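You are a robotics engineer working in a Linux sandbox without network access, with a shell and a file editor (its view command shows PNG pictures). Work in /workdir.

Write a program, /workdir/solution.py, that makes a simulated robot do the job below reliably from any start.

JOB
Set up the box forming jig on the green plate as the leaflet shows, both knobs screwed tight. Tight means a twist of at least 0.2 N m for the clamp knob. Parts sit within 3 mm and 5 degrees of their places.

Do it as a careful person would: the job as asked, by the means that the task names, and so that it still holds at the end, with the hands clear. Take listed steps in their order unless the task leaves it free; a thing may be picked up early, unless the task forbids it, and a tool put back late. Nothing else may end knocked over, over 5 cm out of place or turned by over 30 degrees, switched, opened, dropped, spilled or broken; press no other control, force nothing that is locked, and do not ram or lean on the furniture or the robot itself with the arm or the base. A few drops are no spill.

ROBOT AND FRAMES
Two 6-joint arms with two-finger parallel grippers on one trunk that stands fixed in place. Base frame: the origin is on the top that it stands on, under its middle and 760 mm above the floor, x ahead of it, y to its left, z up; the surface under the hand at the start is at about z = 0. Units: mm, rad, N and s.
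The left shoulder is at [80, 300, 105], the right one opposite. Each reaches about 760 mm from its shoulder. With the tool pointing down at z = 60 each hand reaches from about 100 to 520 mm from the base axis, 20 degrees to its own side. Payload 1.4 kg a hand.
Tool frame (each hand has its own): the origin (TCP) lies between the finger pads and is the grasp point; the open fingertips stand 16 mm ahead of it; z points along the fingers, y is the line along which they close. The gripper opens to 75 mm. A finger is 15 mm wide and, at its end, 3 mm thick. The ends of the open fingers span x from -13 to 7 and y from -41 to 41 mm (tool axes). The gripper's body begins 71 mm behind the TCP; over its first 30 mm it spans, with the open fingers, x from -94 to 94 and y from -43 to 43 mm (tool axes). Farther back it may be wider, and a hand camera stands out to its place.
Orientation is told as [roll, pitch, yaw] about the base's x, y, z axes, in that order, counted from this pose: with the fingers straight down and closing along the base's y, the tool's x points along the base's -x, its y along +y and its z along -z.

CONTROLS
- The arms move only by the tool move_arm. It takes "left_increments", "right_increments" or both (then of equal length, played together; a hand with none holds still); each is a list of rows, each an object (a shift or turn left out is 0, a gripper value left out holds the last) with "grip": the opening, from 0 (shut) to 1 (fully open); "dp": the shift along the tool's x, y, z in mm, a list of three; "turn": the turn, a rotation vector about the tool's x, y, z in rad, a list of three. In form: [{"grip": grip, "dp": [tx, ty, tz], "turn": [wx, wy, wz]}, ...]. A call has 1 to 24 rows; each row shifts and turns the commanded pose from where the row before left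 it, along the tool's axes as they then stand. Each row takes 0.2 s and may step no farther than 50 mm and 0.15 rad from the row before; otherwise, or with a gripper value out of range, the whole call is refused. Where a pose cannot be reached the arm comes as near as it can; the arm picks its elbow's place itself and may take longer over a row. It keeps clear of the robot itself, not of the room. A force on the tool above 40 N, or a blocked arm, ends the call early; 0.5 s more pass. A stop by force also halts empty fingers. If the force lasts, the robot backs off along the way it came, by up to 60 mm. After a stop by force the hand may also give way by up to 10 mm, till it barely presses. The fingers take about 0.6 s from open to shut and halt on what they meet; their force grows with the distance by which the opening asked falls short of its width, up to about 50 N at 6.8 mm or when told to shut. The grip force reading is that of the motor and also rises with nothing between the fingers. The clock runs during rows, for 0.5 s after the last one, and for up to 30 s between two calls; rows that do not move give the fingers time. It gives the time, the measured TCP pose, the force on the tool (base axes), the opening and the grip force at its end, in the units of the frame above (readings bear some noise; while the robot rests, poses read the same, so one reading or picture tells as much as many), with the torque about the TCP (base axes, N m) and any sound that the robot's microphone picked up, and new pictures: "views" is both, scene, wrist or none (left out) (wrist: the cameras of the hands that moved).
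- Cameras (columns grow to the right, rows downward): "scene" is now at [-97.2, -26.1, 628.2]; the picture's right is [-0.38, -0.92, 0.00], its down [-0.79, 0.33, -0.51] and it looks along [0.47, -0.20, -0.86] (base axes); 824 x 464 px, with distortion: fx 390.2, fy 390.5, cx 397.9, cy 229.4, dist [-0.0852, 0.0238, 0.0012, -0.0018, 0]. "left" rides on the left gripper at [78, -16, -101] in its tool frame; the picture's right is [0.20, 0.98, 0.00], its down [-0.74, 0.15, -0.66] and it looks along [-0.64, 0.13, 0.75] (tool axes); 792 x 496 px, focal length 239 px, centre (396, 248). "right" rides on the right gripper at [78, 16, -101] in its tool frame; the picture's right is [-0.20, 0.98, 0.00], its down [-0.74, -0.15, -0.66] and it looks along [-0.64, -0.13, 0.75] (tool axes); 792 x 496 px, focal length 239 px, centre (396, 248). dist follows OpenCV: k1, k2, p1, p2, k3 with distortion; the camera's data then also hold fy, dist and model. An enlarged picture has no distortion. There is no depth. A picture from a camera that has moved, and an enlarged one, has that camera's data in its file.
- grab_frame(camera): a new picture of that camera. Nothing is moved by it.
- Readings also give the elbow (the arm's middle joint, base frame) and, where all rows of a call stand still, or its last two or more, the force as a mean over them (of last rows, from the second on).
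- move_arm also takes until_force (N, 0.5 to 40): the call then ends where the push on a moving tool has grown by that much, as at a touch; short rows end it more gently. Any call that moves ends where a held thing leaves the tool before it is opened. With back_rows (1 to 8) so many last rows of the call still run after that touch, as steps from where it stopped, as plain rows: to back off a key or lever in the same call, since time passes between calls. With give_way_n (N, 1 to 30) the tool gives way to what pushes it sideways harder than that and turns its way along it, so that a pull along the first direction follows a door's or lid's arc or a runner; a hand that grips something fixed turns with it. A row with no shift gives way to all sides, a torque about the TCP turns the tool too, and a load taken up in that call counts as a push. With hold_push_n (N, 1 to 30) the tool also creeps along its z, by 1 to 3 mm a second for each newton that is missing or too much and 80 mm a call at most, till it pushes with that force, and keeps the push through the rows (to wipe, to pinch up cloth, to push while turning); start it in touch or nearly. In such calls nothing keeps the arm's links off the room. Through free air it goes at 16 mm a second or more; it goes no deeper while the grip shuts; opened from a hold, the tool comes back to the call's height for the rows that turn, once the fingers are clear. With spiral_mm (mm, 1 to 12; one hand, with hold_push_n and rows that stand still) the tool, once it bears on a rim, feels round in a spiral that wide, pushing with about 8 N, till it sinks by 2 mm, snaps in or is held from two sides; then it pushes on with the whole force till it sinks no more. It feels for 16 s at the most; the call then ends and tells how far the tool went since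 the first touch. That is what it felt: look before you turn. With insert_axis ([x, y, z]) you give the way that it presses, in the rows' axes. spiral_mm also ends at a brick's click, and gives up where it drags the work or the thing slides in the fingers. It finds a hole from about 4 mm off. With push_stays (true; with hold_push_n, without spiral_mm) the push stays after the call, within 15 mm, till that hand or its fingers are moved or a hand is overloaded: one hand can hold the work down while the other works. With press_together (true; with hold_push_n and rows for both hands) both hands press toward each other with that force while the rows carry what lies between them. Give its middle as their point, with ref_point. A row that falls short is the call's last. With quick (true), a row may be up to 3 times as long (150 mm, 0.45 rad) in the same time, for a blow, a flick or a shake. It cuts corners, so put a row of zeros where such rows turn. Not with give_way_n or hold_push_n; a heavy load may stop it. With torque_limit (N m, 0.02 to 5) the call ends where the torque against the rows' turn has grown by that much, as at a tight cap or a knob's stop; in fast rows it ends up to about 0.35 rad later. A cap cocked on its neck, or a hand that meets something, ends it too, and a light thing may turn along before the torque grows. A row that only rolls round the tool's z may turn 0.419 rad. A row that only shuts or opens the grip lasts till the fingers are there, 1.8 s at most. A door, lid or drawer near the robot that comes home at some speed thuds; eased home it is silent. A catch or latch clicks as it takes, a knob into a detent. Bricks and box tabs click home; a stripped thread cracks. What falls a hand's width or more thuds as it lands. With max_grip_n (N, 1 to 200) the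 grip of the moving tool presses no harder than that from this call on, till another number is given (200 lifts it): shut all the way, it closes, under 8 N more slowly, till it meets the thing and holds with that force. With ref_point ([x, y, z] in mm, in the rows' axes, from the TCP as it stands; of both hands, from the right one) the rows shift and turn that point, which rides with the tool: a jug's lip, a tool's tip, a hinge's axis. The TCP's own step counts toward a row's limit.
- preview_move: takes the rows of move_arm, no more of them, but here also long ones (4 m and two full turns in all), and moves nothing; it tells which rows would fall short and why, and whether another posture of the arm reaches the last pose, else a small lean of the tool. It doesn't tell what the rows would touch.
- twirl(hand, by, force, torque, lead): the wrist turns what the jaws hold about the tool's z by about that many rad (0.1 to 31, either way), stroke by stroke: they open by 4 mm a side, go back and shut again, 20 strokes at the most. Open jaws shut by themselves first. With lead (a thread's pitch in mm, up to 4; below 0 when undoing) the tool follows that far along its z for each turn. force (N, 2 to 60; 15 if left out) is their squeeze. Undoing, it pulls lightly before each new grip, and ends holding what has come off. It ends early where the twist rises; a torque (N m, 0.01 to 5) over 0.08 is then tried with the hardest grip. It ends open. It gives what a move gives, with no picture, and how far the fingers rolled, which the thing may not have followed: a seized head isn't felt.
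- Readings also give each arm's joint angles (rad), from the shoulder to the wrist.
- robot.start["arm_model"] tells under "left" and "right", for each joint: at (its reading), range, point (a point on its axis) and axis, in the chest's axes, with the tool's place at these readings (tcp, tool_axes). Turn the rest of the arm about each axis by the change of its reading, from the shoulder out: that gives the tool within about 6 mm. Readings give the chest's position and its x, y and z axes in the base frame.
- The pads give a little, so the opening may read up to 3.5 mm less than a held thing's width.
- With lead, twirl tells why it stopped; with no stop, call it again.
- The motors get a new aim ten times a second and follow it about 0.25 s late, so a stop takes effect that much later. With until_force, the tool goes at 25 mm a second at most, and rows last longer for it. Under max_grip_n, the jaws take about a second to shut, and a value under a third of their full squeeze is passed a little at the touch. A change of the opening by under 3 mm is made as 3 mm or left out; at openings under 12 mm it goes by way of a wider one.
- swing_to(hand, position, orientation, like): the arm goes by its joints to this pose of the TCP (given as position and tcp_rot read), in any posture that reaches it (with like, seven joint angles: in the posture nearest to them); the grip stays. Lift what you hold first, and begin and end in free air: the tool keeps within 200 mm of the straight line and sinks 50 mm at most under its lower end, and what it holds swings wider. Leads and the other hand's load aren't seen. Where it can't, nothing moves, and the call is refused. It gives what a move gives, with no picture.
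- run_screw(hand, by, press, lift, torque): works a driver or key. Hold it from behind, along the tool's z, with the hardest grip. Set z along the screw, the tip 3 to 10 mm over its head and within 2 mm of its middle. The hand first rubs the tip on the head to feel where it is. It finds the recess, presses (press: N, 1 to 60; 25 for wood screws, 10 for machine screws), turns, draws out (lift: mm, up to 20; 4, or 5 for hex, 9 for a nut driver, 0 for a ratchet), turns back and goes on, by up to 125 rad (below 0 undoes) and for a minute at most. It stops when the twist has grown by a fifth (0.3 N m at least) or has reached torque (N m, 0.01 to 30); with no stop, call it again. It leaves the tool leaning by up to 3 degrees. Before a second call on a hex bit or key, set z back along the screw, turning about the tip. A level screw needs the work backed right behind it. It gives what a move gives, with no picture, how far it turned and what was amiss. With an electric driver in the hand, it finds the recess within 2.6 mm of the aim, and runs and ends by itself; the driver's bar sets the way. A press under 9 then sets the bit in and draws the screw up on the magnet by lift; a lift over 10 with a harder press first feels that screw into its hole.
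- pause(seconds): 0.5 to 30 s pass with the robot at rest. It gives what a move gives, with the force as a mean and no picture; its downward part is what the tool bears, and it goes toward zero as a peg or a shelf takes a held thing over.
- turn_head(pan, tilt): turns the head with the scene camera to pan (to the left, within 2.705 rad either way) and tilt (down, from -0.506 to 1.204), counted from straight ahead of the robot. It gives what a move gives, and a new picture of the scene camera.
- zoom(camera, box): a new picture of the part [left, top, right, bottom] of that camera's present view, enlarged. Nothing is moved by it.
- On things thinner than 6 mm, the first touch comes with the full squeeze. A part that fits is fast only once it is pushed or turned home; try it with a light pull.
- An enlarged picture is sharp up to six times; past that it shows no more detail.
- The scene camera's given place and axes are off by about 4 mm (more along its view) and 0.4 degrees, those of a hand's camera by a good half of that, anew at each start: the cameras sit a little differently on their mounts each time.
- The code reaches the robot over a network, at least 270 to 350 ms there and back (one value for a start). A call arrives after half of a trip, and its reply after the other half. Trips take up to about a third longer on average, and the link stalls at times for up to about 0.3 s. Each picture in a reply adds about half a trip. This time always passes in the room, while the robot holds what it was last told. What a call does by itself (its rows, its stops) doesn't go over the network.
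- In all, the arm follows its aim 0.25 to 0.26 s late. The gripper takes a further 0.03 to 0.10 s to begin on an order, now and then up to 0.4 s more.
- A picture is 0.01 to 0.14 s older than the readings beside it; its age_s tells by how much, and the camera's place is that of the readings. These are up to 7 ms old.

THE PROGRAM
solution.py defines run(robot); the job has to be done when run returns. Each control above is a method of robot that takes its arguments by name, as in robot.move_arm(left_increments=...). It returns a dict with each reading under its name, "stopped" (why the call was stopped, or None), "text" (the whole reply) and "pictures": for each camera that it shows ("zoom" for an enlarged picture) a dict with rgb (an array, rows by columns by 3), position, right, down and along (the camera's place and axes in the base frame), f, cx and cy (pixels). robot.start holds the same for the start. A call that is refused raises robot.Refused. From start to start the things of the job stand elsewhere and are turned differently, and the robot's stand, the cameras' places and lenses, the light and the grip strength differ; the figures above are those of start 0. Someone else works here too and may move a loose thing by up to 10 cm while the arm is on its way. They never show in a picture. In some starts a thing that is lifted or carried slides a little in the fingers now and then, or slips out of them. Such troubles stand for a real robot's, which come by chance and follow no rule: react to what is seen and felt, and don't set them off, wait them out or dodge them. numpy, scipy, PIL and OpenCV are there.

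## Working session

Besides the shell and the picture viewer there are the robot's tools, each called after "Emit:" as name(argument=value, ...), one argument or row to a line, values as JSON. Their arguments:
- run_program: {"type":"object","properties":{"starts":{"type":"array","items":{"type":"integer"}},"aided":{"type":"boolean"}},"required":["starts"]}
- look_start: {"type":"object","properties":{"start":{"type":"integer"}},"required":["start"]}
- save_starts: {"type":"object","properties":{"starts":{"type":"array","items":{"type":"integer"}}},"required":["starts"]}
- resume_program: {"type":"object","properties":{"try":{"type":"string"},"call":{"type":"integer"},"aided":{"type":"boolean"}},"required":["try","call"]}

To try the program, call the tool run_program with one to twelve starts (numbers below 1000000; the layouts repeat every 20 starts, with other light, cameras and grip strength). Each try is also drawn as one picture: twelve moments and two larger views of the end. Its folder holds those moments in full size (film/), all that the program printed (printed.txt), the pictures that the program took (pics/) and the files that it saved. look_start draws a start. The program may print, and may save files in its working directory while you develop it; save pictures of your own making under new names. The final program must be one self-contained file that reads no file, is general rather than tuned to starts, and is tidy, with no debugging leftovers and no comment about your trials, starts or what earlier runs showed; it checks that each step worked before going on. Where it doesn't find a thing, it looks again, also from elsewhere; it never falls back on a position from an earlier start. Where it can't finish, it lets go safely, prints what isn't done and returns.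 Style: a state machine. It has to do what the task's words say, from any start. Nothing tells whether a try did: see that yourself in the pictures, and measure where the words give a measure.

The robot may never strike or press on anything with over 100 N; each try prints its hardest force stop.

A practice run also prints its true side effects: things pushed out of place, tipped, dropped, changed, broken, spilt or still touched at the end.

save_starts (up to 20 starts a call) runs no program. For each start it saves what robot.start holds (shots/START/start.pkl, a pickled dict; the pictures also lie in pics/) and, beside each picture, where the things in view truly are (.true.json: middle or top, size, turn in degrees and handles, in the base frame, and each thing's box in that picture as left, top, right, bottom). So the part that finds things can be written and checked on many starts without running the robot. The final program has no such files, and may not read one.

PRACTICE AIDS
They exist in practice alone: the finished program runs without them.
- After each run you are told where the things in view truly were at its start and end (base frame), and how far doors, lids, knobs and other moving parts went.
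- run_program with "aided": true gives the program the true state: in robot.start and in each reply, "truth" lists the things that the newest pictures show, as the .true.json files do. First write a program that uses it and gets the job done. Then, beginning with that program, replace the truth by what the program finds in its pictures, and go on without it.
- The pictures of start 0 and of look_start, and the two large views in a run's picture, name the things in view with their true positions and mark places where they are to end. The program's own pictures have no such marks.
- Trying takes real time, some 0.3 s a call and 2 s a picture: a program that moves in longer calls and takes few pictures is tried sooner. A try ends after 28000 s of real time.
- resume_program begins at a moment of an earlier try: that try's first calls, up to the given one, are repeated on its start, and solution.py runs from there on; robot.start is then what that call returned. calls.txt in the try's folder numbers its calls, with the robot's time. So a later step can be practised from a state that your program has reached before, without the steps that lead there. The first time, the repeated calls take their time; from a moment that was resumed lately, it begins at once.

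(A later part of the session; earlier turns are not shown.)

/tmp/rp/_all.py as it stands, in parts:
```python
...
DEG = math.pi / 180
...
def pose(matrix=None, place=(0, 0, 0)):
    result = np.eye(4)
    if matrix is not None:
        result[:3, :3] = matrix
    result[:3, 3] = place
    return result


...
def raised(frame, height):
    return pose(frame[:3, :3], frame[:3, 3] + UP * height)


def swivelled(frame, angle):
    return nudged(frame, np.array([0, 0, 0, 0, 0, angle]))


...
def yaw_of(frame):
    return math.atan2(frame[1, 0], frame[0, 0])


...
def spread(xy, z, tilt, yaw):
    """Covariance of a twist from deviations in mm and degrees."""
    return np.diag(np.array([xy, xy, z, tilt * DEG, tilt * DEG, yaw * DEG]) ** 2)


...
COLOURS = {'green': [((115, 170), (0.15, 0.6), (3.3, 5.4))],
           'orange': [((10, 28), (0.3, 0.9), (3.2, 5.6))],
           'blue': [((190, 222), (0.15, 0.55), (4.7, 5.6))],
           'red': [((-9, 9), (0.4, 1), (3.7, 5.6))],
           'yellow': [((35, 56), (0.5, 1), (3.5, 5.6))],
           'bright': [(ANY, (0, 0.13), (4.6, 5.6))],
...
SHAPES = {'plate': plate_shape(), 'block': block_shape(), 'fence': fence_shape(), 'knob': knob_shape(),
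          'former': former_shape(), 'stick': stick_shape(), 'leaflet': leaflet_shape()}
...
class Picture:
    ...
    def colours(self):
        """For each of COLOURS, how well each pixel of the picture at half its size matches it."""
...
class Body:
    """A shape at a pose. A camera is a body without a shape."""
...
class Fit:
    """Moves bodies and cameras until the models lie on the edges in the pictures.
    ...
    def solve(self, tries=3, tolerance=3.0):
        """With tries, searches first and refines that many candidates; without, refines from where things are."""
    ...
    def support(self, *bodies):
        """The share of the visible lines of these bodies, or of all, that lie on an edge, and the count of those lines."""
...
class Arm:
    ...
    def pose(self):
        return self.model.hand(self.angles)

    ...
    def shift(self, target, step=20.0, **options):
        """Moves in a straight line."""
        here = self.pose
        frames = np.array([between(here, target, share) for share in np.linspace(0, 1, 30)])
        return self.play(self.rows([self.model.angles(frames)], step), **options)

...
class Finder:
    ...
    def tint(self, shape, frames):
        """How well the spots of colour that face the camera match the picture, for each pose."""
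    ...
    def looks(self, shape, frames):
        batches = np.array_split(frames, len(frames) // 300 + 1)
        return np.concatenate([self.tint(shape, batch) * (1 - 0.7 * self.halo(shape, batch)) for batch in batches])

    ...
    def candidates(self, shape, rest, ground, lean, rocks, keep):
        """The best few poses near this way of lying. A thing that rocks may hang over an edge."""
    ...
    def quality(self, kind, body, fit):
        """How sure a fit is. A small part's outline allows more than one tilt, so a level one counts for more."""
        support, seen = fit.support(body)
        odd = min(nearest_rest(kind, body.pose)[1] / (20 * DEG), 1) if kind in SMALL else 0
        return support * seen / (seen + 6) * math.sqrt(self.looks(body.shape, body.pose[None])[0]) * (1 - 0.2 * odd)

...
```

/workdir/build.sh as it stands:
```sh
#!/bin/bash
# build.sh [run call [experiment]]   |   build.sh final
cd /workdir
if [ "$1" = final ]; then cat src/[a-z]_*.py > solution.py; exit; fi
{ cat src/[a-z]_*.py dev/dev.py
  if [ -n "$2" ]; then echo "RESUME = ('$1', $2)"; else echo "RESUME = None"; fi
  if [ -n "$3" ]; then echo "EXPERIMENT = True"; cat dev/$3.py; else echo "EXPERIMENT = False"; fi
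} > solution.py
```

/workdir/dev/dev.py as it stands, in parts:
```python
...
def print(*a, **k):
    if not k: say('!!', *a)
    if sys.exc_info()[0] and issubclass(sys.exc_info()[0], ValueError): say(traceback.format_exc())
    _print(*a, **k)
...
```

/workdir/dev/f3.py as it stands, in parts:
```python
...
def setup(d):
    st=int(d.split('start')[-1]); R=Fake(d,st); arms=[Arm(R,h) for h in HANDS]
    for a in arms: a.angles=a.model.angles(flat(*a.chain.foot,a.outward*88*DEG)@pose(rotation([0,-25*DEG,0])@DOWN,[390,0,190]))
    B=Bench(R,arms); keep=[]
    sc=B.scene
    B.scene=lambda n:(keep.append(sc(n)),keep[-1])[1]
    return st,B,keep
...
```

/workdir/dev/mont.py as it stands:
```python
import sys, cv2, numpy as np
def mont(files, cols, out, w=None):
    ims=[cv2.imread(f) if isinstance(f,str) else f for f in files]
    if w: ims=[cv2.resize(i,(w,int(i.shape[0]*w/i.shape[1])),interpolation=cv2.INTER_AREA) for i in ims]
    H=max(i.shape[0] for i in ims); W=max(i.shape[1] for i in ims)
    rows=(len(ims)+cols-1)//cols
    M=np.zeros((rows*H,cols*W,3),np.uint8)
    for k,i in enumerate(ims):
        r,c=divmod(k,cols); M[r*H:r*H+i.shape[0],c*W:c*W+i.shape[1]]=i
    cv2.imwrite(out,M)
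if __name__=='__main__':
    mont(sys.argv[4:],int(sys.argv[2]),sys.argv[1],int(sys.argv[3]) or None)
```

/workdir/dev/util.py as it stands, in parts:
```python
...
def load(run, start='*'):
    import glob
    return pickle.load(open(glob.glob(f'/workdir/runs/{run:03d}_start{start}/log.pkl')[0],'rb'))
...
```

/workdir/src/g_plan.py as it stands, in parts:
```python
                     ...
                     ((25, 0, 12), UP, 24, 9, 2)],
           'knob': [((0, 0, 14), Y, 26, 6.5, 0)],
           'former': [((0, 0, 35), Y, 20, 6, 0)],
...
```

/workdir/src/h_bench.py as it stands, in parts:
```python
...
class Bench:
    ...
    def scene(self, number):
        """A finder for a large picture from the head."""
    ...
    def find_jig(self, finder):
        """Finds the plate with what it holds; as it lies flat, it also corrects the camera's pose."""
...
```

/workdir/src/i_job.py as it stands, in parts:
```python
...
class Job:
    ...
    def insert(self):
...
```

```bash
cd /workdir && cat src/i_job.py; cat dev/dev.py
```

```text
# ---------------------------------------------------------------- the job

class Job:
    """The state machine. Each state is a method that does one step, checks it and names the next state."""
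    SETBACKS, TWIST, PITCH = 40, 0.36, 1.0

    def __init__(self, robot):
        self.robot = robot
        self.arms = [Arm(robot, hand) for hand in HANDS]
        self.bench = Bench(robot, self.arms)
        self.state, self.plan, self.mapping = 'survey', None, np.eye(4)
        self.setbacks, self.head_view, self.searches, self.doubts, self.calibrated = 0, 0, 0, 0, False

    def step(self):
        try:
            self.state = getattr(self, self.state)()
        except (Setback, self.robot.Refused, ValueError) as trouble:
            print('Setback in state %s: %s' % (self.state, trouble))
            self.setbacks += 1
            self.shun()
            self.state = 'recover' if self.setbacks < self.SETBACKS else 'finish' if self.setbacks == self.SETBACKS else None

    def shun(self):
        """Makes the hand's pose at which a step failed dearer, so that the next plan differs."""
        plan = self.plan
        if self.state in ('approach', 'grip') and plan:
            plan.arm.shunned.append(plan.part.pose @ plan.grasp)
        elif self.state in ('carry', 'aim', 'retry', 'insert', 'thread') and plan.arm.load:
            plan.arm.shunned.append(plan.target @ plan.grasp)

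    def run(self):
        while self.state:
            self.step()
        undone = [slot.kind for slot in self.bench.slots if not slot.done]
        print('Not done: %s.' % ', '.join(undone) if undone else 'The jig is set up.')

    def make_way(self, arm=None):
        for other in self.arms:
            if other is not arm:
                other.park(self.bench.terrain())

    def look(self, arm, focus=None):
        view = self.bench.look(arm, focus)
        self.mapping = view.mapping
        return view

    def goal(self, height):
        """The hand's pose that holds its load this high above the target."""
        plan = self.plan
        return self.mapping @ pose(None, plan.aside + UP * height) @ plan.target @ inverse(plan.arm.load.pose)

    def height(self):
        return self.plan.arm.pose[2, 3] - self.goal(0)[2, 3]

    def survey(self):
        self.make_way()
        self.head_view += 1
        self.bench.survey(self.head_view - 1)
        self.head_view = 0
        return 'choose' if self.calibrated else 'calibrate'

    def calibrate(self):
        """Each hand's camera sees the plate from two sides, which shows the errors of that arm."""
        for arm in self.arms:
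            self.make_way(arm)
            way = self.bench.plate.pose[:2, 3] - arm.chain.foot[:2]
            place, good = arm.chain.foot[:2] + min(length(way), 390) * unit(way), 0
            for turn in (0, -0.8, 0.4, -0.4):
                arm.travel(hand_down(*place, 95, math.atan2(way[1], way[0]) + turn * arm.outward), self.bench.terrain())
                good += self.look(arm).shows(self.bench.plate)
                if good == 2:
                    break
            else:
                raise Setback('the %s hand does not see the plate' % arm.name)
        self.calibrated = True
        return 'choose'

    def plan_for(self, part):
        """The next transfer of this part; where no slot is within easy reach, it may lead to a stage."""
        bench = self.bench
        others = Terrain([body for body in bench.loose if body is not part], floor=0)
        places = [(bench.plate.pose @ slot.frame, slot) for slot in bench.slots if slot.kind == part.kind and not slot.part]
        places = [place for place in places if others.gap(place[0], part.shape.points(), 3) > -3]
        source, terrain = bench.terrain(part, part), bench.terrain(part)
        plan = first_transfer(part, places, self.arms, source, terrain) if places else None
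        if not plan or plan.cost > 8:
            places += [(frame, None) for frame in bench.stages(part, terrain)]
            plan = first_transfer(part, places, self.arms, source, terrain) if places else None
        return plan if plan and plan.cost < np.inf else None

    def choose(self):
        open_slots = [slot for slot in self.bench.slots if not slot.done]
        if not open_slots:
            return 'inspect'
        kind = open_slots[0].kind
        if any(slot.part for slot in open_slots if slot.kind == kind):
            return 'tighten'
        parts = [part for part in self.bench.loose if part.kind == kind]
        plans = [plan for plan in map(self.plan_for, parts) if plan]
        if not plans:
            return 'search'
        self.plan = min(plans, key=lambda plan: plan.cost)
        return 'approach'

    def search(self):
        """Looks for a missing part from the head's other poses, then with the hands' cameras."""
        bench = self.bench
        kind = next(slot.kind for slot in bench.slots if not slot.done)
        bench.loose = [part for part in bench.loose if part.kind != kind]
        self.searches += 1
        if self.searches > 6:
            return 'finish'
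        self.make_way()
        for number in (1, 2):
            finder = bench.scene(number)
            bench.spot(finder, bench.ghosts)
            if any(self.plan_for(part) for part in bench.loose if part.kind == kind):
                return 'choose'
        bench.loose = [part for part in bench.loose if part.kind != kind]
        for arm, radius, bearing in itertools.product(self.arms, (330, 200), (-55, -10, 35)):
            bearing = (bearing + 11 * (self.searches % 3 - 1)) * DEG * arm.outward
            tool = flat(*arm.chain.foot, bearing) @ hand_down(radius, 0, 135)
            if arm.slack(tool) > arm.SLACK and bench.terrain().gap(tool, hand_points(arm.width), 12) > 6:
                self.make_way(arm)
                arm.travel(tool, bench.terrain())
                bench.spot_in(self.look(arm))
                if any(self.plan_for(part) for part in bench.loose if part.kind == kind):
                    return 'choose'
        bench.ghosts = []
        return 'survey'

    def approach(self):
        """Goes over the part and looks whether it still lies as planned."""
        bench, part = self.bench, self.plan.part
        for _ in range(4):
            arm = self.plan.arm
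            self.make_way(arm)
            arm.grip(self.plan.width + PLAY)
            arm.travel(raised(self.plan.hover(part.pose), 5), bench.terrain())
            view = self.look(arm, part)
            if not view.confirms(part):
                found = bench.find_again(view, part)
                self.doubts += 1
                if not found or self.doubts % 3 == 0:
                    bench.ghosts.append(part.pose[:3, 3])
                    raise Setback('the %s is not where it was' % part.kind)
                return 'choose'
            part.trusted = True
            for other in [other for other in bench.loose if view.misses(other)]:
                if not bench.find_again(view, other):
                    bench.loose.append(other)
            for slot in bench.slots:
                if not slot.part and slot.holds(bench.plate, part):
                    bench.loose.remove(part)
                    slot.take(bench.plate, part)
                    return 'choose'
            part.loosen(1.5, 1.5, 2, 3)
            width, self.plan = self.plan.width, self.plan_for(part)
            if not self.plan:
                raise Setback('the %s cannot be gripped' % part.kind)
            gap = difference(self.plan.hover(part.pose), arm.pose)
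            if self.plan.arm is arm and self.plan.width == width and length(gap[:2]) < 15 and length(gap[3:]) < 25 * DEG:
                return 'grip'
        raise Setback('no grasp of the %s holds good' % part.kind)

    def grip(self):
        plan, arm, part = self.plan, self.plan.arm, self.plan.part
        arm.settle(raised(self.mapping @ plan.hover(part.pose), -8), 1.2)
        if not self.look(arm, part).shows(part):
            raise Setback('the %s is not where it was' % part.kind)
        tool = self.mapping @ part.pose @ plan.grasp
        along = unit(UP - tool[:3, 1] * tool[2, 1])
        arm.shift(pose(None, along * 24) @ tool)
        arm.settle(tool, 1.0)
        arm.grip(0)
        if abs(arm.width - plan.width) > 4.5:
            raise Setback('the jaws have missed the %s' % part.kind)
        self.bench.vacate(part)
        offset = difference(inverse(arm.pose) @ tool, np.eye(4)) * [1, 0, 1, 0, 1, 0]
        arm.load, plan.source = Load(part, nudged(np.eye(4), offset) @ inverse(plan.grasp), arm.width), part.pose
        arm.shift(raised(arm.pose, LIFT))
        return 'carry'

    def carry(self):
        plan = self.plan
        plan.arm.travel(self.goal(plan.entry + 14), self.bench.terrain())
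        return 'aim'

    def aim(self):
        """Lines the part up just above its place, by pictures that show both."""
        plan, arm, entry = self.plan, self.plan.arm, self.plan.entry
        for _ in range(5):
            view = self.look(arm)
            if view.misses(*self.bench.jig()) and plan.slot:
                raise Setback('the plate is not where it was')
            if view.grasp_support < 0.4:
                raise Setback('the %s does not lie in the hand as it should' % plan.part.kind)
            gap = difference(self.goal(entry + 4), arm.pose)
            if length(gap[:2]) < 1.0 and abs(gap[2]) < 3 and length(gap[3:]) < 1.0 * DEG:
                break
            arm.settle(self.goal(entry + 4), 0.6)
        return 'thread' if plan.slot and plan.slot.twist else 'insert'

    def retry(self):
        """Rises from a place that the part did not enter, to aim again, from the second time on a little to one side."""
        plan = self.plan
        plan.arm.nudge(10)
        plan.arm.settle(self.goal(plan.slot.entry + 6), 2.0)
        plan.tries += 1
        plan.aside = circle(1.5 * (plan.tries > 1), 0, 4)[plan.tries % 4]
        if plan.tries > 5:
            raise Setback('the %s does not go in' % plan.part.kind)
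        return 'aim'

    def insert(self):
        plan, arm, entry = self.plan, self.plan.arm, self.plan.entry
        for level in np.linspace(entry - 9, -3, math.ceil((entry - 6) / 11) + 1):
            arm.shift(self.goal(level), 4.0)
            if self.height() > max(level + 5.5, 1.5):
                arm.shift(self.goal(level), 4.0)
            if self.height() > max(level + 6, 9 if plan.part.kind == 'stick' else 4) and plan.slot:
                return 'retry'
            if plan.slot and plan.part.kind == 'former' and 0 < level < 12:
                self.centre()
        return 'release'

    def centre(self):
        """The former has play in its pocket, so it is lined up once more just above the plate."""
        arm = self.plan.arm
        for _ in range(3):
            self.look(arm)
            if length(difference(self.goal(0), arm.pose)[:2]) < 0.7:
                return
            arm.settle(self.goal(6), 0.6)

    def thread(self):
        """Presses the knob on its stud, turns it and tries by a light pull whether the thread has caught."""
        plan, arm = self.plan, self.plan.arm
        arm.shift(self.goal(plan.slot.entry - 8), 4.0)
        arm.shift(swivelled(arm.pose, -plan.slot.twist))
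        pressed = self.height()
        arm.nudge(19)
        if self.height() > pressed + 2.5:
            arm.nudge(5)
            arm.shift(swivelled(arm.pose, plan.slot.twist))
            return 'retry'
        arm.nudge(-10)
        plan.outcome = swivelled(raised(plan.target, plan.slot.entry - 1), -plan.slot.twist)
        return 'release'

    def release(self):
        plan, arm, part, bench = self.plan, self.plan.arm, self.plan.part, self.bench
        part.pose = plan.outcome
        part.loosen(*((2, 3, 3, 3) if plan.slot else (4, 2, 3, 6)))
        bench.loose.append(part)
        arm.load = None
        arm.grip(arm.width + PLAY)
        arm.shift(raised(arm.pose, lift_for(part.shape, part.pose, arm.pose)))
        view = self.look(arm, part)
        if not view.shows(part):
            raise Setback('the %s is not where it was put' % part.kind)
        if plan.slot and plan.slot.holds(bench.plate, part):
            bench.loose.remove(part)
            plan.slot.take(bench.plate, part)
            bench.ghosts, self.searches, self.doubts = [], 0, 0
        elif plan.slot:
            raise Setback('the %s does not sit in its place' % part.kind)
        bench.check_jig(view)
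        return 'choose'

    def tighten(self):
        """Runs a knob down its thread stroke by stroke, and twists it tight."""
        bench = self.bench
        slot = next(slot for slot in bench.slots if slot.part and not slot.done)
        knob, seat, reach = slot.part, (bench.plate.pose @ slot.frame)[:3, 3], PINCHES['knob'][0][0][2] + 7.0
        arm, yaw, span = widest_stroke(self.arms, seat + UP * reach, bench.terrain(knob))
        self.make_way(arm)
        arm.grip(42)
        arm.travel(hand_down(*seat + UP * (reach + LIFT), yaw), bench.terrain())
        height, friction, stopped = knob.pose[2, 3] - seat[2], [0.05], False
        for stroke in range(30):
            if stroke % 4 == 0 or stopped:
                knob.pose = flat(*seat + UP * height, yaw_of(knob.pose))
                knob.loosen(0.5, 1.5, 0.5, 5)
                view = self.look(arm, knob)
                if view.misses(*bench.jig()) or view.misses(knob):
                    raise Setback('the knob is not on its stud')
                height = max(0, knob.pose[2, 3] - seat[2])
            start = self.mapping @ hand_down(*seat + UP * (reach + height), yaw)
            arm.settle(start, 1.2)
            arm.grip(0)
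            if abs(arm.width - 26) > 3:
                raise Setback('the jaws have missed the knob')
            if stopped and self.twist(arm, np.median(friction)):
                arm.grip(42)
                arm.shift(raised(arm.pose, LIFT))
                knob.pose = flat(*seat, yaw_of(knob.pose))
                slot.done = True
                return 'choose'
            sink = min(height, self.PITCH * span / (2 * math.pi))
            stopped = arm.shift(raised(swivelled(start, -span), -sink), torque_limit=0.25)
            if not stopped:
                friction.append(abs(arm.torque))
                height -= sink
            arm.grip(42)
            arm.shift(start)
        raise Setback('the knob does not get tight')

    def twist(self, arm, friction):
        """Turns on in small steps and tells whether the twist has grown enough beyond the joints' friction."""
        twists = []
        for _ in range(18):
            arm.play([{'turn': [0, 0, 0.06]}, {}, {}])
            twists.append(arm.torque - friction)
            if len(twists) > 1 and min(twists[-2:]) > self.TWIST:
                break
        arm.play([{'turn': [0, 0, -0.12]}])
        self.twists = twists
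        return sorted(twists)[-2] > 0.27

    def recover(self):
        """Puts down what a hand still holds, opens the jaws, rises, and begins anew from a look at everything."""
        for arm in self.arms:
            if arm.load and self.plan.slot:
                self.plan.target, self.plan.outcome, self.plan.slot = self.plan.source, self.plan.source, None
                arm.shift(raised(arm.pose, 15))
                return 'carry'
            if not arm.parked:
                self.let_go(arm)
        return 'survey'

    def let_go(self, arm):
        if arm.load:
            drop = self.bench.terrain().gap(arm.pose, carry(arm.load.pose, arm.load.shape.points()), 2)
            arm.load = None
            arm.shift(raised(arm.pose, -drop), 8.0)
        arm.grip(min(arm.width + PLAY, arm.OPEN))
        arm.play(arm.rows([arm.upward(arm.pose, max(arm.pose[2, 3], min(arm.pose[2, 3] + 50, 135)))], 20.0))

    def inspect(self):
        """With the hands clear, looks whether every part still sits in its place."""
        self.make_way()
        self.bench.survey(0)
        return 'finish' if all(slot.done for slot in self.bench.slots) else 'choose'

    def finish(self):
        for arm in self.arms:
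            if not arm.parked:
                self.let_go(arm)
        self.make_way()


def run(robot):
    Job(robot).run()


# ---------------------------------------------------------------- development wrapper
import sys, pickle, time, os, glob, traceback
np.set_printoptions(linewidth=200, suppress=True, precision=1)
np.set_printoptions(legacy='1.25')
def dg(t): return np.concatenate([t[:3], t[3:] / DEG])
class Log:
    def __init__(s, robot, n0=0):
        s.r = robot; s.start = robot.start; s.last = robot.start; s.Refused = robot.Refused; s.n = n0; s.notes = []
    def __getattr__(s, name):
        def f(**k):
            r = getattr(s.r, name)(**k); s.n += 1
            if 'replay' not in vars(type(s.r)):
                with open('replies.pkl', 'ab') as f: pickle.dump((s.n, name, k, {q: ({c: {a: b for a, b in p.items() if a != 'rgb'} for c, p in v.items()} if q == 'pictures' else v) for q, v in r.items()}), f)
            if 'left_position' in r or 'right_position' in r: s.last = {**s.last, **r}
            odd = {q: v for q, v in r.items() if v and 'joints allow' not in q and not q.startswith(('left_', 'right_', 'chest', 'head')) and q not in ('t', 'text', 'pictures', 'truth')}
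            if odd: say('   #%d %s' % (s.n, name), str(odd.get('stopped') or odd)[:110])
            return r
        return f
class P(pickle.Pickler):
    def persistent_id(s, o):
        if isinstance(o, Log): return ('robot',)
        if isinstance(o, type) and globals().get(o.__name__) is o and o.__module__ == __name__: return ('class', o.__name__)
        if isinstance(o, Shape):
            for k, v in SHAPES.items():
                if v is o: return ('shape', k)
        if isinstance(o, Fit): return ('none',)
class U(pickle.Unpickler):
    def persistent_load(s, p):
        return {'robot': lambda: s.R, 'class': lambda: globals()[p[1]], 'shape': lambda: SHAPES[p[1]], 'none': lambda: None}[p[0]]()
OUT = []
def say(*a):
    with open('log.txt', 'a') as f: print(*a, file=f)
def overlay(fits, name):
    pics = list(dict.fromkeys(p for fit in fits for p, _ in fit.views)); ims = []
    for pic in pics:
        k = 2 if pic.size[0] < 1000 else 1
        im = cv2.resize(pic.rgb[..., ::-1], None, fx=k, fy=k, interpolation=cv2.INTER_CUBIC).copy()
        for s in [s for fit in fits for s in fit.sights if s.picture is pic]:
            px = s.locate()[0]; sure = s.sure
            for p, u in zip(px, sure):
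                cv2.circle(im, tuple((((p + 0.5) * k - 0.5) * 16).round().astype(int)), 16, (0, 255, 0) if u > 0.5 else (0, 0, 255), -1, cv2.LINE_AA, 4)
        cv2.imwrite(name + 'z' * len(ims) + '.jpg', im, [cv2.IMWRITE_JPEG_QUALITY, 85]); ims.append(im)
def sup(fit, *b): return '%.2f/%d' % fit.support(*b)
_look = Bench.look
def look(self, arm, focus=None, *a, **k):
    t0 = time.process_time(); J = self.robot.job
    V = _look(self, arm, focus, *a, **k); C = V.mapping
    n = self.robot.n; overlay([V.fit] + ([V.held] if arm.load else []), 'v%03d' % n)
    line = '  v%d %.1fs plate %s C %s' % (n, time.process_time() - t0, sup(V.fit, self.plate), dg(difference(C @ arm.pose, arm.pose)))
    if focus: line += ' focus %s at %s tilt %.1f' % (sup(V.fit, focus), focus.pose[:3, 3], tilt_of(focus.pose) / DEG)
    if focus and J.state == 'release': line += ' seat %s' % dg(difference(focus.pose, J.plan.outcome))
    if arm.load: line += ' held %s slip %s off %s' % (sup(V.held), dg(difference(arm.load.pose @ inverse(arm.load.taken), np.eye(4))), dg(difference(inverse(C) @ arm.pose @ arm.load.pose, J.plan.target)))
    low = ['%s:%s' % (getattr(b, 'kind', 'plate'), sup(V.fit, b)) for b in V.fit.bodies if V.fit.support(b)[0] < 0.4 and V.fit.support(b)[1] > 30]
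    say(line, 'LOW' if low else '', *low)
    return V
Bench.look = look
_spot = Bench.spot
def spot(self, finder, *a, **k):
    t0 = time.process_time(); old = list(self.loose); _spot(self, finder, *a, **k)
    f = Fit([(finder.picture, finder.camera)], self.jig() + self.loose, {finder.camera: spread(0.01, 0.01, 0.001, 0.001)}).solve(0); overlay([f], 's%03d' % self.robot.n)
    tr = self.robot.last.get('truth') or []
    say('  s%d %.1fs plate' % (self.robot.n, time.process_time() - t0), self.plate.pose[:3, 3], '%.1f' % (yaw_of(self.plate.pose) / DEG), *['| %s %s t%.0f q%.2f' % (p.kind, p.pose[:3, 3].round(), tilt_of(p.pose) / DEG, p.quality) for p in self.loose if p not in old],
        'MISSING' * any(self.missing(k) for k in PINCHES), *[k for k in PINCHES if self.missing(k)])
    if getattr(self, 'check', None): say('  seated', *[sup(self.check, b) for b in self.check.bodies], '| open', *['%s %.2f/%.2f' % (s.kind, *vars(s).pop('quality')) for s in self.slots if 'quality' in vars(s)]); self.check = None
Bench.spot = spot
_print = print
def print(*a, **k):
    if not k: say('!!', *a)
    if sys.exc_info()[0] and issubclass(sys.exc_info()[0], ValueError): say(traceback.format_exc())
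    _print(*a, **k)
_step = Job.step
def step(self):
    R = self.robot; R.job = self
    with open('ck%03d_%s.pkl' % (R.n, self.state), 'wb') as f: P(f).dump(self)
    st = self.state; say('#%d t=%.0f %s' % (R.n, R.last['t'], st)); t0 = time.process_time()
    _step(self)
    if st in ('choose', 'approach') and self.state in ('approach', 'grip') and self.plan:
        T = self.plan; say('%s %s %s cost %.1f w %s steep %.0f from %s to %s %s %.1fs' % ('==' if st == 'choose' else '  =', T.part.kind, T.arm.name, T.cost, T.width, math.acos(min(1, -(T.part.pose @ T.grasp)[2, 2])) / DEG, T.part.pose[:3, 3], T.target[:3, 3], 'slot' if T.slot else 'STAGE', time.process_time() - t0))
    if st == 'tighten' and hasattr(self, 'twists'): say('  twists', np.round(np.array(self.twists) * 100)); del self.twists
    if st in ('insert', 'thread') and self.plan.arm.load: say('  height %.1f' % self.height(), R.last[self.plan.arm.name + '_ft_force'])
Job.step = step
def run(robot):
    R = Log(robot)
    if RESUME:
        d, n = RESUME; R.n = n
        with open(sorted(glob.glob('/workdir/runs/%s*/ck%03d_*.pkl' % (d, n)), key=os.path.getmtime)[-1], 'rb') as f:
            u = U(f); u.R = R; job = u.load()
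        for a in job.arms: vars(a).setdefault('shunned', [])
        vars(job).setdefault('doubts', 0); vars(job.bench).setdefault('spare', []); job.plan and vars(job.plan).setdefault('outcome', job.plan.target)
    else: job = Job(R)
    R.job = job
    try: (experiment if EXPERIMENT else Job.run)(job)
    finally: say('end t=%.0f calls %d' % (R.last['t'], R.n))
```

```bash
cd /workdir && cat dev/p1.py dev/rp.py dev/f3.py; ./build.sh; cat dev/exp6.py | head -30
```

```text
# planner coverage for fallen parts
exec(open('/workdir/dev/rp.py').read())
rng=np.random.default_rng(int(sys.argv[2]) if len(sys.argv)>2 else 0)
Rs=[Replay('018_start%d'%s) for s in (42,43,50,53)]
def state(R,kind):
    ns=[int(re.match(r'#(\d+)',L[i-1]).group(1)) for L in [open(R.d+'/log.txt').read().split('\n')] for i,l in enumerate(L) if l.startswith('== '+kind)]
    return ns[rng.integers(len(ns))]
for kind in sys.argv[1].split(','):
  for r,rest in enumerate(RESTS[kind]):
    res=[]; t0=time.time()
    for k in range(8):
        R=Rs[k%4]; f0=[p for p in R.job(30,'choose').bench.loose if p.kind=='former'][0]
        j=R.job(state(R,kind),'choose'); b=j.bench
        if kind=='stick': b.spare=[flat(*f0.pose[:2,3],8)]
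        part=[p for p in b.loose if p.kind==kind][0]; part.shape=SHAPES[kind]; a0=part.pose[:2,3]
        for _ in range(200):
            s=rng.uniform(); xy=a0*(1-s)+b.plate.pose[:2,3]*s+rng.normal(0,35,2)
            part.pose=flat(*xy,8,rng.uniform(-3.2,3.2))@rest
            if b.terrain(part).gap(raised(part.pose,2),part.shape.points(),3)>0: break
        seq=''
        for step in range(6):
            p=j.plan_for(part)
            if not p: seq+='X'; break
            seq+=p.arm.name[0]+('t' if np.abs(p.target-p.outcome).max()>0.01 else '')
            if p.slot: seq+='.'; break
            part.pose=p.outcome
        res.append(seq)
    print(kind,r,res,'%.1fs'%((time.time()-t0)/8),flush=True)
"""Replay tool: from rp import *; looks(run) yields (job, arm, focus, pictures...)"""
import sys,os,glob,pickle,json,re,types
import numpy as np, cv2
sys.path.insert(0,'/workdir/dev')
from mont import mont
code=''.join(open(f).read() for f in sorted(glob.glob('/workdir/src/[a-z]_*.py'))+['/workdir/dev/dev.py'])+'\nRESUME=None;EXPERIMENT=False\n'
os.makedirs('/tmp/rp',exist_ok=True); os.chdir('/tmp/rp'); open('/tmp/rp/_all.py','w').write(code)
exec(compile(code,'/tmp/rp/_all.py','exec'),globals())
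class Refused(Exception): pass
class Diverged(Exception): pass
class Replay:
    replay=True; Refused=Refused
    def __init__(s,d):
        s.d=d=glob.glob('/workdir/runs/%s*'%d)[0]; s.R={}
        files=[f for f in sorted(glob.glob(d+'/pics/*.png'),key=lambda f:int(f.split('/')[-1].split('_')[0])) if '/000_' not in f]
        s.old=not os.path.exists(d+'/replies.pkl')
        if s.old:
            for l in open(d+'/calls.txt'):
                w=l.split(); r={}; k={}
                if w[3] in('grab_frame','zoom','turn_head'):
                    f=files.pop(0); c=f.split('_')[-1][:-4]; r={'pictures':{c:{**json.load(open(f[:-3]+'json')),'file':f}}}; k={'camera':c}
                s.R[int(w[0])]=(w[3],k,r)
        with open('/dev/null' if s.old else d+'/replies.pkl','rb') as f:
            while True:
                try: n,name,k,r=pickle.load(f)
                except EOFError: break
                for c,p in (r.get('pictures') or {}).items(): p['file']=files.pop(0); assert c in p['file'].split('/')[-1]
                s.R[n]=(name,k,r)
        s.start=pickle.load(open('/workdir/shots/%d/start.pkl'%(int(d.split('start')[-1])%20),'rb')); s.n=0
    def reply(s,n):
        r=dict(s.R[n][2]); r['pictures']={c:{**p,'rgb':cv2.imread(p['file'])[...,::-1].copy()} for c,p in (r.get('pictures') or {}).items()}
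        return r
    def __getattr__(s,name):
        def f(**k):
            s.n+=1
            if s.R[s.n][0]!=name: raise Diverged('%d: %s, was %s'%(s.n,name,s.R[s.n][0]))
            return s.reply(s.n)
        return f
    def cks(s): return sorted((int(m.group(1)),os.path.getmtime(f),m.group(2),f) for f in glob.glob(s.d+'/ck*.pkl') for m in [re.search(r'ck(\d+)_(\w+)',f)])
    def job(s,n,state=None):
        f=[c for c in s.cks() if c[0]<=n and state in (None,c[2])][-1]; s.n=f[0]; L=Log(s,f[0])
        with open(f[3],'rb') as h: u=U(h); u.R=L; j=u.load()
        for a in j.arms: vars(a).setdefault('shunned',[])
        vars(j).setdefault('doubts',0); vars(j.bench).setdefault('spare',[]); j.plan and vars(j.plan).setdefault('outcome',j.plan.target); L.job=j; return j
    def at_look(s,n):
        """job as it was when the picture of call n (grab_frame) was asked for"""
        while s.R[n][0]=='zoom': n-=1
        j=s.job(n-1)
        for m in range(s.n+1,n):
            if s.R[m][0]=='move_arm':
                for a in j.arms:
                    if a.name+'_increments' in s.R[m][1]: a.note(s.R[m][2])
        s.n=j.robot.n=n-1
        if s.old:
            a=[a for a in j.arms if a.name==s.R[n][1]['camera']][0]; a.angles=a.chain.angles(Picture(s.reply(n)['pictures'][a.name]).told@inverse(a.model.mount))
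            if j.state=='approach': a.width=j.plan.width+PLAY
        return j,[a for a in j.arms if a.name==s.R[n][1]['camera']][0]
def relook(R,n):
    j,a=R.at_look(n); b=j.bench; focus=j.plan.part if j.state in('approach','grip','release') else None
    if j.state=='release':
        focus.pose=j.plan.outcome; focus.loosen(2,3,3,3); b.loose.append(focus); a.width=a.load.width+PLAY; a.load=None
    if j.state=='tighten':
        focus=next(s for s in b.slots if s.part and not s.done).part; focus.doubt=spread(.5,4,.5,14); a.width=42
    return j,a,focus,b.look(a,focus)
def looks_of(R,kind):
    k=None; st=None
    for l in open(R.d+'/log.txt'):
        m=re.match(r'== (\w+)',l); k=m.group(1) if m else k
        m=re.match(r'#\d+ t=\d+ (\w+)',l); st=m.group(1) if m else st
        m=re.match(r'  v(\d+)',l)
        if m and k==kind: yield int(m.group(1)),st
def tail():
    print_=_print; print_(open('/tmp/rp/log.txt').read(),end=''); os.remove('/tmp/rp/log.txt')
if os.path.exists('log.txt'): os.remove('log.txt')
print=_print
from util import *
import time, json, glob
globals().update(src())
np.set_printoptions(linewidth=220,suppress=True,precision=2)
KIND={'jig plate':'plate','corner block':'block','side fence':'fence','former block':'former','clamp knob':'knob','creasing stick':'stick'}
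PER={'plate':360,'block':360,'fence':180,'former':180,'knob':1e-3,'stick':1e-3}
def pic(f):
    d=json.load(open(f[:-3]+'json')); d['rgb']=cv2.imread(f)[...,::-1].copy(); return d
class Fake:
    def __init__(s,d,st):
        s.start=pickle.load(open(f'/workdir/shots/{st%20}/start.pkl','rb'))
        s.files=[f for f in sorted(glob.glob(d+'/pics/*.png'),key=lambda f:int(f.split('/')[-1].split('_')[0])) if '/000_' not in f]
    def turn_head(s,**k): return {'pictures':{'scene':pic(s.files.pop(0))}}
    def zoom(s,**k): return {'pictures':{'zoom':pic(s.files.pop(0))}}
def truth(st):
    T=json.load(open(glob.glob(f'/workdir/shots/{st%20}/pics/*scene*.true.json')[0])); T=T if isinstance(T,list) else T['things']
    for f in glob.glob(f'/workdir/shots/{st%20}/pics/*.true.json'):
        U=json.load(open(f)); T+=[u for u in (U if isinstance(U,list) else U['things']) if not any(u['centre']==t['centre'] for t in T)]
    return T
def setup(d):
    st=int(d.split('start')[-1]); R=Fake(d,st); arms=[Arm(R,h) for h in HANDS]
    for a in arms: a.angles=a.model.angles(flat(*a.chain.foot,a.outward*88*DEG)@pose(rotation([0,-25*DEG,0])@DOWN,[390,0,190]))
    B=Bench(R,arms); keep=[]
    sc=B.scene
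    B.scene=lambda n:(keep.append(sc(n)),keep[-1])[1]
    return st,B,keep
def one(d,show=None,quiet=False):
    st,B,keep=setup(d); t0=time.time(); B.survey(0); F=keep[0]; tr=truth(st)
    line=f'{st} {time.time()-t0:.0f}s leaflet '+str([(b.pose[:2,3].round(),round(yaw_of(b.pose)/DEG)) for b in B.fixed[1:]]).replace('array','')
    for kind in PER:
        bs=[B.plate] if kind=='plate' else [p for p in B.loose if p.kind==kind]
        line+=' '+kind[:2].upper()+(' MISSING' if kind!='plate' and B.missing(kind) else '')
        for b in bs:
            c=carry(b.pose,(b.shape.corners.min(0)+b.shape.corners.max(0))/2); T=[t for t in tr if KIND.get(t['name'])==kind]
            q=getattr(b,'quality',1)
            if not T: line+=f' ?q{q:.2f}{c.round()}'; continue
            t=min(T,key=lambda t:length(c-t['centre'])); e=c-t['centre']; y=wrap(yaw_of(b.pose)/DEG-t['yaw'],PER[kind]); dt=tilt_of(b.pose)/DEG-t['tilt']
            bad=length(e[:2])>10 or abs(e[2])>6 or abs(y)>6 or abs(dt)>6
            line+=f' {q:.2f}'[1:].replace('0.','.') + (f"!!{e.round(0)} y{y:.0f} t{tilt_of(b.pose)/DEG:.0f}/{t['tilt']} " if bad else '')
    print(line,flush=True)
    if show:
        f=Fit([(F.picture,F.camera)],B.jig()+B.loose+B.fixed[1:],{F.camera:spread(.01,.01,.001,.001)}).solve(0)
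        im=draw(f)[0]; return cv2.resize(im,None,fx=show,fy=show,interpolation=cv2.INTER_AREA)
if __name__=='__main__':
    ims=[one(d,0.38) for p in sys.argv[1:] for d in sorted(glob.glob('/workdir/runs/%s*'%p))]
    w=max(i.shape[1] for i in ims); h=max(i.shape[0] for i in ims)
    mont([cv2.copyMakeBorder(i,0,h-i.shape[0],0,w-i.shape[1],0) for i in ims[:8]],2,'/workdir/out/a.png')
def falses(d):
    st,B,keep=setup(d); B.survey(0); F=keep[0]; g=Terrain(B.jig(),floor=0); out=[]
    F.LIKELY={k:0 for k in F.LIKELY}
    for kind in ('former','stick','block','fence','knob'):
        t=time.time(); r=F.find(kind,1,None,g); out.append('%s %.2f %s t%.0f %.0fs'%(kind,F.qualities[0],r[0][:3,3].round(),tilt_of(r[0])/DEG,time.time()-t) if r else kind+' none')
    print('  false',st,*out,flush=True)
def experiment(job):
    R = job.robot; arm = job.arms[1]; rng = np.random.default_rng(0); out = []
    arm.shift(hand_down(290, -300, 110))
    here = arm.chain.frames(arm.angles)
    while len(out) < 900:
        r, b, z = rng.uniform(70, 330), rng.uniform(-1.2, 1.7), rng.uniform(10, 190)
        lean, d = rng.uniform(0, 1.0), rng.uniform(-np.pi, np.pi)
        T = flat(*arm.chain.foot, b) @ pose(rotation([lean * np.cos(d), lean * np.sin(d), 0]), [r, 0, z]) @ hand_down(0, 0, 0, rng.uniform(-2.2, 2.2))
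        a = arm.chain.angles(T)
        if arm.chain.slack(a) < 0.04: continue
        mid = arm.chain.frames((a + arm.angles) / 2); rows = []
        for p, q in ((here, mid), (mid, T)):
            m = inverse(p) @ q; rows.append({'dp': m[:3, 3].tolist(), 'turn': rotation_vector(m[:3, :3]).tolist()})
        try: t = R.r.preview_move(right_increments=rows)['text']
        except R.Refused as e: t = 'REFUSED ' + str(e)
        out.append((T, a, t))
    pickle.dump(out, open('prev.pkl', 'wb'))
```

```bash
cd /workdir && python3 - <<'E'
import re
p='src/g_plan.py'; s=open(p).read()
s=s.replace("""'knob': [((0, 0, 14), Y, 26, 6.5, 0)],""","""'knob': [((0, 0, 14), Y, 26, 6.5, 0), ((0, 0, 10), Y, 26, 6.5, 1)],""")
open(p,'w').write(s)
p='src/i_job.py'; s=open(p).read()
s=s.replace("""            stopped = arm.shift(raised(swivelled(start, -span), -sink), torque_limit=0.25)""","""            press = 4 if stroke < 2 and height > slot.entry / 2 else 0
            stopped = arm.shift(raised(swivelled(start, -span), -sink - press), torque_limit=0.25)""")
open(p,'w').write(s)
E
(timeout 500 python3 dev/p1.py knob > out/p1.txt 2>&1 &) ; cd dev && timeout 560 python3 f3.py 018 2>&1 | cut -c1-220; cat ../out/p1.txt
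```

```text
42 18s leaflet [(([415., -81.]), 0)] PL1.00 BL.64.67.61.60 FE.79.77 FO.76 KN.73.68!![ -3. -57.  -2.] y0 t0/0  ST.59!![  1. -10.  -8.] y-0 t0/0 
43 17s leaflet [(([423.,   8.]), 0)] PL1.00 BL.73!![ 7. -8. -3.] y-0 t0/0 .72.71.70!![ 6. -8. -1.] y-0 t0/0  FE.77!![ 8. -8. -2.] y1 t2/0 .75!![ 9. -8. -3.] y1 t2/0  FO.77!![  5. -10.  -3.] y-0 t0/0  KN.74!![  6. -10.  -
44 12s leaflet [(([414.,  22.]), 0)] PL1.00 BL.76!![ 0.  8. -7.] y-0 t2/0 .75.73.72!![-8.  2.  7.] y0 t2/0  FE.76.75 FO.69 KN.73.72 ST.61
47 11s leaflet [(([419., -77.]), 0)] PL1.00 BL.75.73.72.69 FE.78.74 FO.79 KN.72.70 ST.63!![ 5. -5. -6.] y0 t0/0 
50 14s leaflet [(([ 421., -191.]), 0)] PL1.00 BL.75.71.71.64!![-5.  1.  3.] y2 t15/22  FE.79.72 FO MISSING KN.75.74!![ -2. -53.  -2.] y-0 t0/0  ST.65
51 12s leaflet [(([427., -76.]), 0)] PL1.00 BL.78.75.74.73 FE.78.64 FO.74 KN.70.66!![ -1. -49.  -2.] y-0 t0/0  ST.63!![ 3. -2. -7.] y0 t0/0 
53 17s leaflet [(([429., -89.]), 0)] PL1.00 BL.69.62.61.60!![-5. -9.  8.] y0 t1/0  FE.79.70 FO.74 KN.73.71!![ -1. -60.  -2.] y-0 t0/0  ST.60!![  4. -15.  -9.] y0 t0/0 
57 25s leaflet [(([414.,  14.]), 0)] PL1.00 BL.71.68.70.68 FE.78.74 FO.73!![ -4. -10.  -3.] y-0 t0/0  KN.71.53!![-7. -5.  7.] y-0 t90/90  ST.56!![ -1. -13.  -7.] y-0 t0/0 
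knob 0 ['r.', 'r.', 'r.', 'r.', 'r.', 'r.', 'r.', 'r.'] 0.3s
knob 1 ['lrtr.', 'rtl.', 'rrtr.', 'rtr.', 'rrtr.', 'rltl.', 'rrtr.', 'rrtr.'] 12.2s
```

```bash
cd /workdir && cat out/p1.txt; grep -m3 "  s[0-9]" runs/018_start50/log.txt | cut -c1-400; python3 - <<'E'
import json,glob
for f in glob.glob('/workdir/shots/10/pics/*scene*.true.json'):
    T=json.load(open(f)); T=T if isinstance(T,list) else T['things']
    for t in T: print(t['name'],t['centre'],t['yaw'],t['tilt'])
E
```

```text
knob 0 ['r.', 'r.', 'r.', 'r.', 'r.', 'r.', 'r.', 'r.'] 0.3s
knob 1 ['lrtr.', 'rtl.', 'rrtr.', 'rtr.', 'rrtr.', 'rltl.', 'rrtr.', 'rrtr.'] 12.2s
  s6 4.9s plate [ 243.1 -130.9    0. ] 11.5 | former [ 421. -380.    5.] t0 q0.75 | stick [ 214. -452.    4.] t0 q0.69 | block [287.  50.   4.] t1 q0.75 | block [190.  31.   9.] t21 q0.71 | block [286. 122.   5.] t1 q0.71 | block [221. 106.   9.] t1 q0.71 | fence [345.  86.   6.] t3 q0.78 | fence [398.  86.   6.] t2 q0.74 | knob [ 211. -341.    7.] t0 q0.75 | knob [ 211. -394.    7.] t0 q0.74 
  s521 0.2s plate [ 243.5 -129.     0. ] 11.5 
jig plate [245.0, -131.0, 19.0] 12.0 0
corner block [223.0, 105.0, 23.0] -4.0 0
corner block [187.0, 28.0, 22.0] 90.0 22
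corner block [286.0, 121.0, 23.0] 0.0 0
corner block [286.0, 49.0, 23.0] -90.0 0
side fence [344.0, 85.0, 20.0] -90.0 0
side fence [397.0, 85.0, 20.0] -90.0 0
former block [422.0, -379.0, 33.0] -8.0 0
creasing stick [213.0, -447.0, 59.0] -90.0 0
clamp knob [213.0, -341.0, 19.0] -90.0 0Traceback (most recent call last):
  File "<stdin>", line 4, in <module>
KeyError: 'yaw'
```

View /workdir/out/a.png

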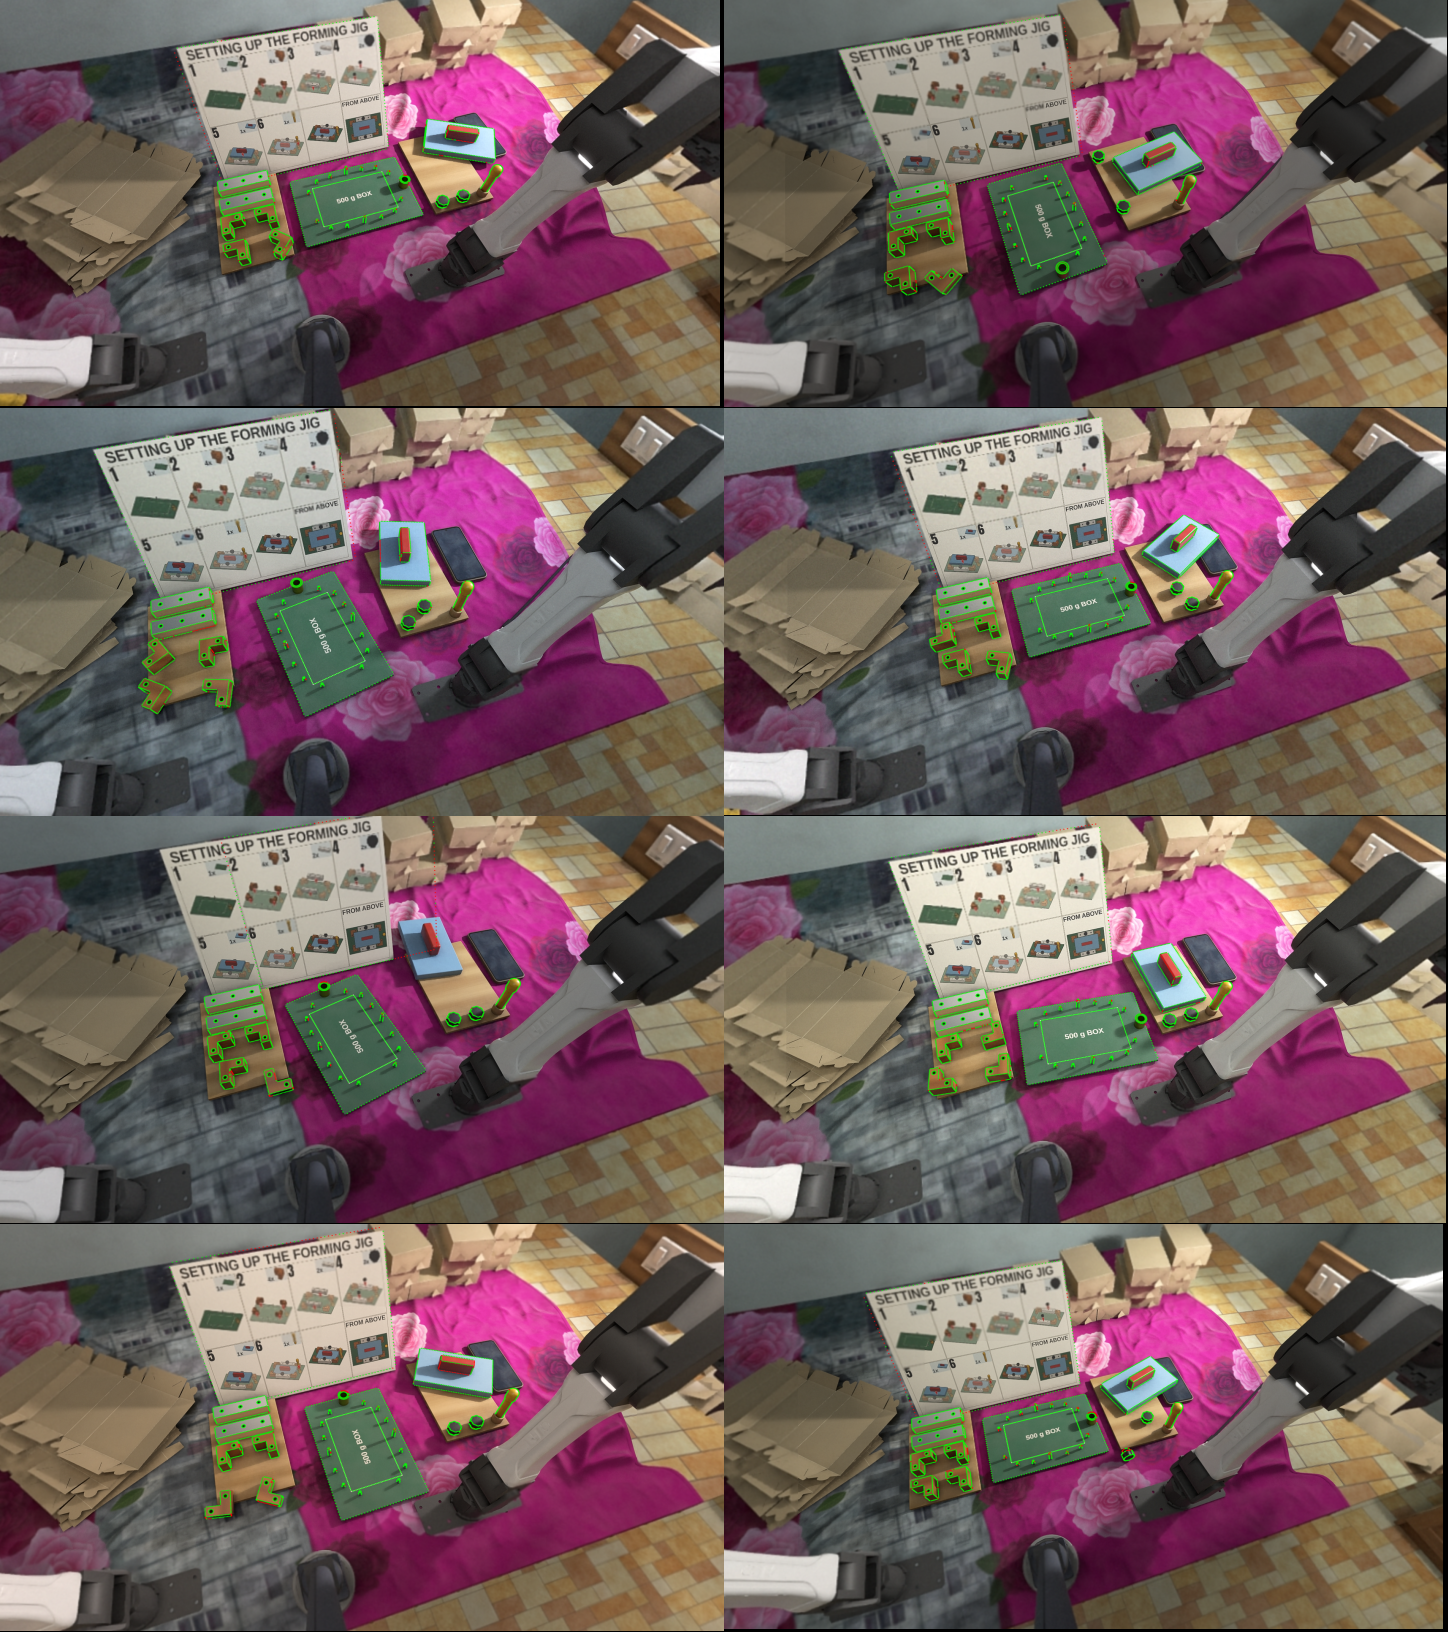

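```bash
cd /workdir/dev && cat ../out/p1.txt; cat > /tmp/l1.py <<'E'
import sys; sys.path.insert(0,'/workdir/dev'); sys.argv=['x']
exec(open('/workdir/dev/f3.py').read().split("if __name__")[0])
st,B,keep=setup('/workdir/runs/018_start50'); F=B.scene(0); B.find_jig(F)
sh=SHAPES['leaflet']
for seed in range(4):
    F.random=np.random.default_rng(seed)
    for fr in F.candidates(sh,np.eye(4),0,0,False,5):
        b=Body(sh,fr); fit=Fit([(F.picture,F.camera)],[b],{b:spread(10,.1,.02,2)},F.known).solve(5)
        print(seed,fr[:2,3].round(),'->',b.pose[:2,3].round(),round(yaw_of(b.pose)/DEG,1),'sup %.2f/%d'%fit.support(b),'looks %.2f tint %.2f q %.2f'%(F.looks(sh,b.pose[None])[0],F.tint(sh,b.pose[None])[0],F.quality('leaflet',b,fit)))
cv2.imwrite('/workdir/out/a.png',(F.colours[list(COLOURS).index('paper')]*255).astype(np.uint8))
E
python3 /tmp/l1.py
```

```text
knob 0 ['r.', 'r.', 'r.', 'r.', 'r.', 'r.', 'r.', 'r.'] 0.3s
knob 1 ['lrtr.', 'rtl.', 'rrtr.', 'rtr.', 'rrtr.', 'rltl.', 'rrtr.', 'rrtr.'] 12.2s
0 [413. -84.] -> [415. -77.] 0.0 sup 0.60/179 looks 0.56 tint 0.90 q 0.44
0 [ 707. -269.] -> [ 701. -285.] -115.6 sup 0.18/117 looks 0.61 tint 0.76 q 0.14
0 [ 617. -115.] -> [ 610. -144.] -107.1 sup 0.25/140 looks 0.60 tint 0.86 q 0.19
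0 [ 437. -240.] -> [ 421. -191.] -0.1 sup 0.52/160 looks 0.64 tint 0.70 q 0.40
0 [ 676. -373.] -> [ 684. -375.] 72.6 sup 0.46/111 looks 0.54 tint 0.90 q 0.32
1 [358. -67.] -> [352. -57.] -0.1 sup 0.35/184 looks 0.64 tint 0.75 q 0.27
1 [ 704. -290.] -> [ 711. -295.] -113.4 sup 0.16/113 looks 0.61 tint 0.71 q 0.12
1 [ 619. -115.] -> [ 610. -144.] -107.1 sup 0.25/140 looks 0.60 tint 0.86 q 0.19
1 [ 453. -204.] -> [ 425. -196.] 3.2 sup 0.36/157 looks 0.67 tint 0.69 q 0.29
1 [553. 155.] -> [560. 156.] -80.2 sup 0.28/156 looks 0.67 tint 0.89 q 0.22
2 [413. -83.] -> [415. -77.] 0.0 sup 0.60/179 looks 0.56 tint 0.90 q 0.43
2 [ 432. -198.] -> [ 421. -191.] -0.1 sup 0.52/160 looks 0.64 tint 0.70 q 0.40
2 [353. -11.] -> [352. -49.] -0.2 sup 0.30/184 looks 0.62 tint 0.73 q 0.23
2 [ 608. -109.] -> [ 588. -137.] -107.2 sup 0.26/144 looks 0.60 tint 0.86 q 0.19
2 [ 744. -154.] -> [ 732. -152.] -109.5 sup 0.11/116 looks 0.39 tint 0.96 q 0.06
3 [412. -82.] -> [415. -77.] 0.0 sup 0.60/179 looks 0.56 tint 0.90 q 0.44
3 [ 425. -192.] -> [ 415. -192.] 0.1 sup 0.53/162 looks 0.54 tint 0.61 q 0.38
3 [ 927. -385.] -> [ 912. -391.] -112.7 sup 0.21/72 looks 0.68 tint 0.90 q 0.16
3 [ 623. -129.] -> [ 609. -143.] -107.1 sup 0.24/140 looks 0.60 tint 0.86 q 0.18
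3 [ 653. -364.] -> [ 658. -367.] 72.6 sup 0.46/116 looks 0.60 tint 0.90 q 0.34
```

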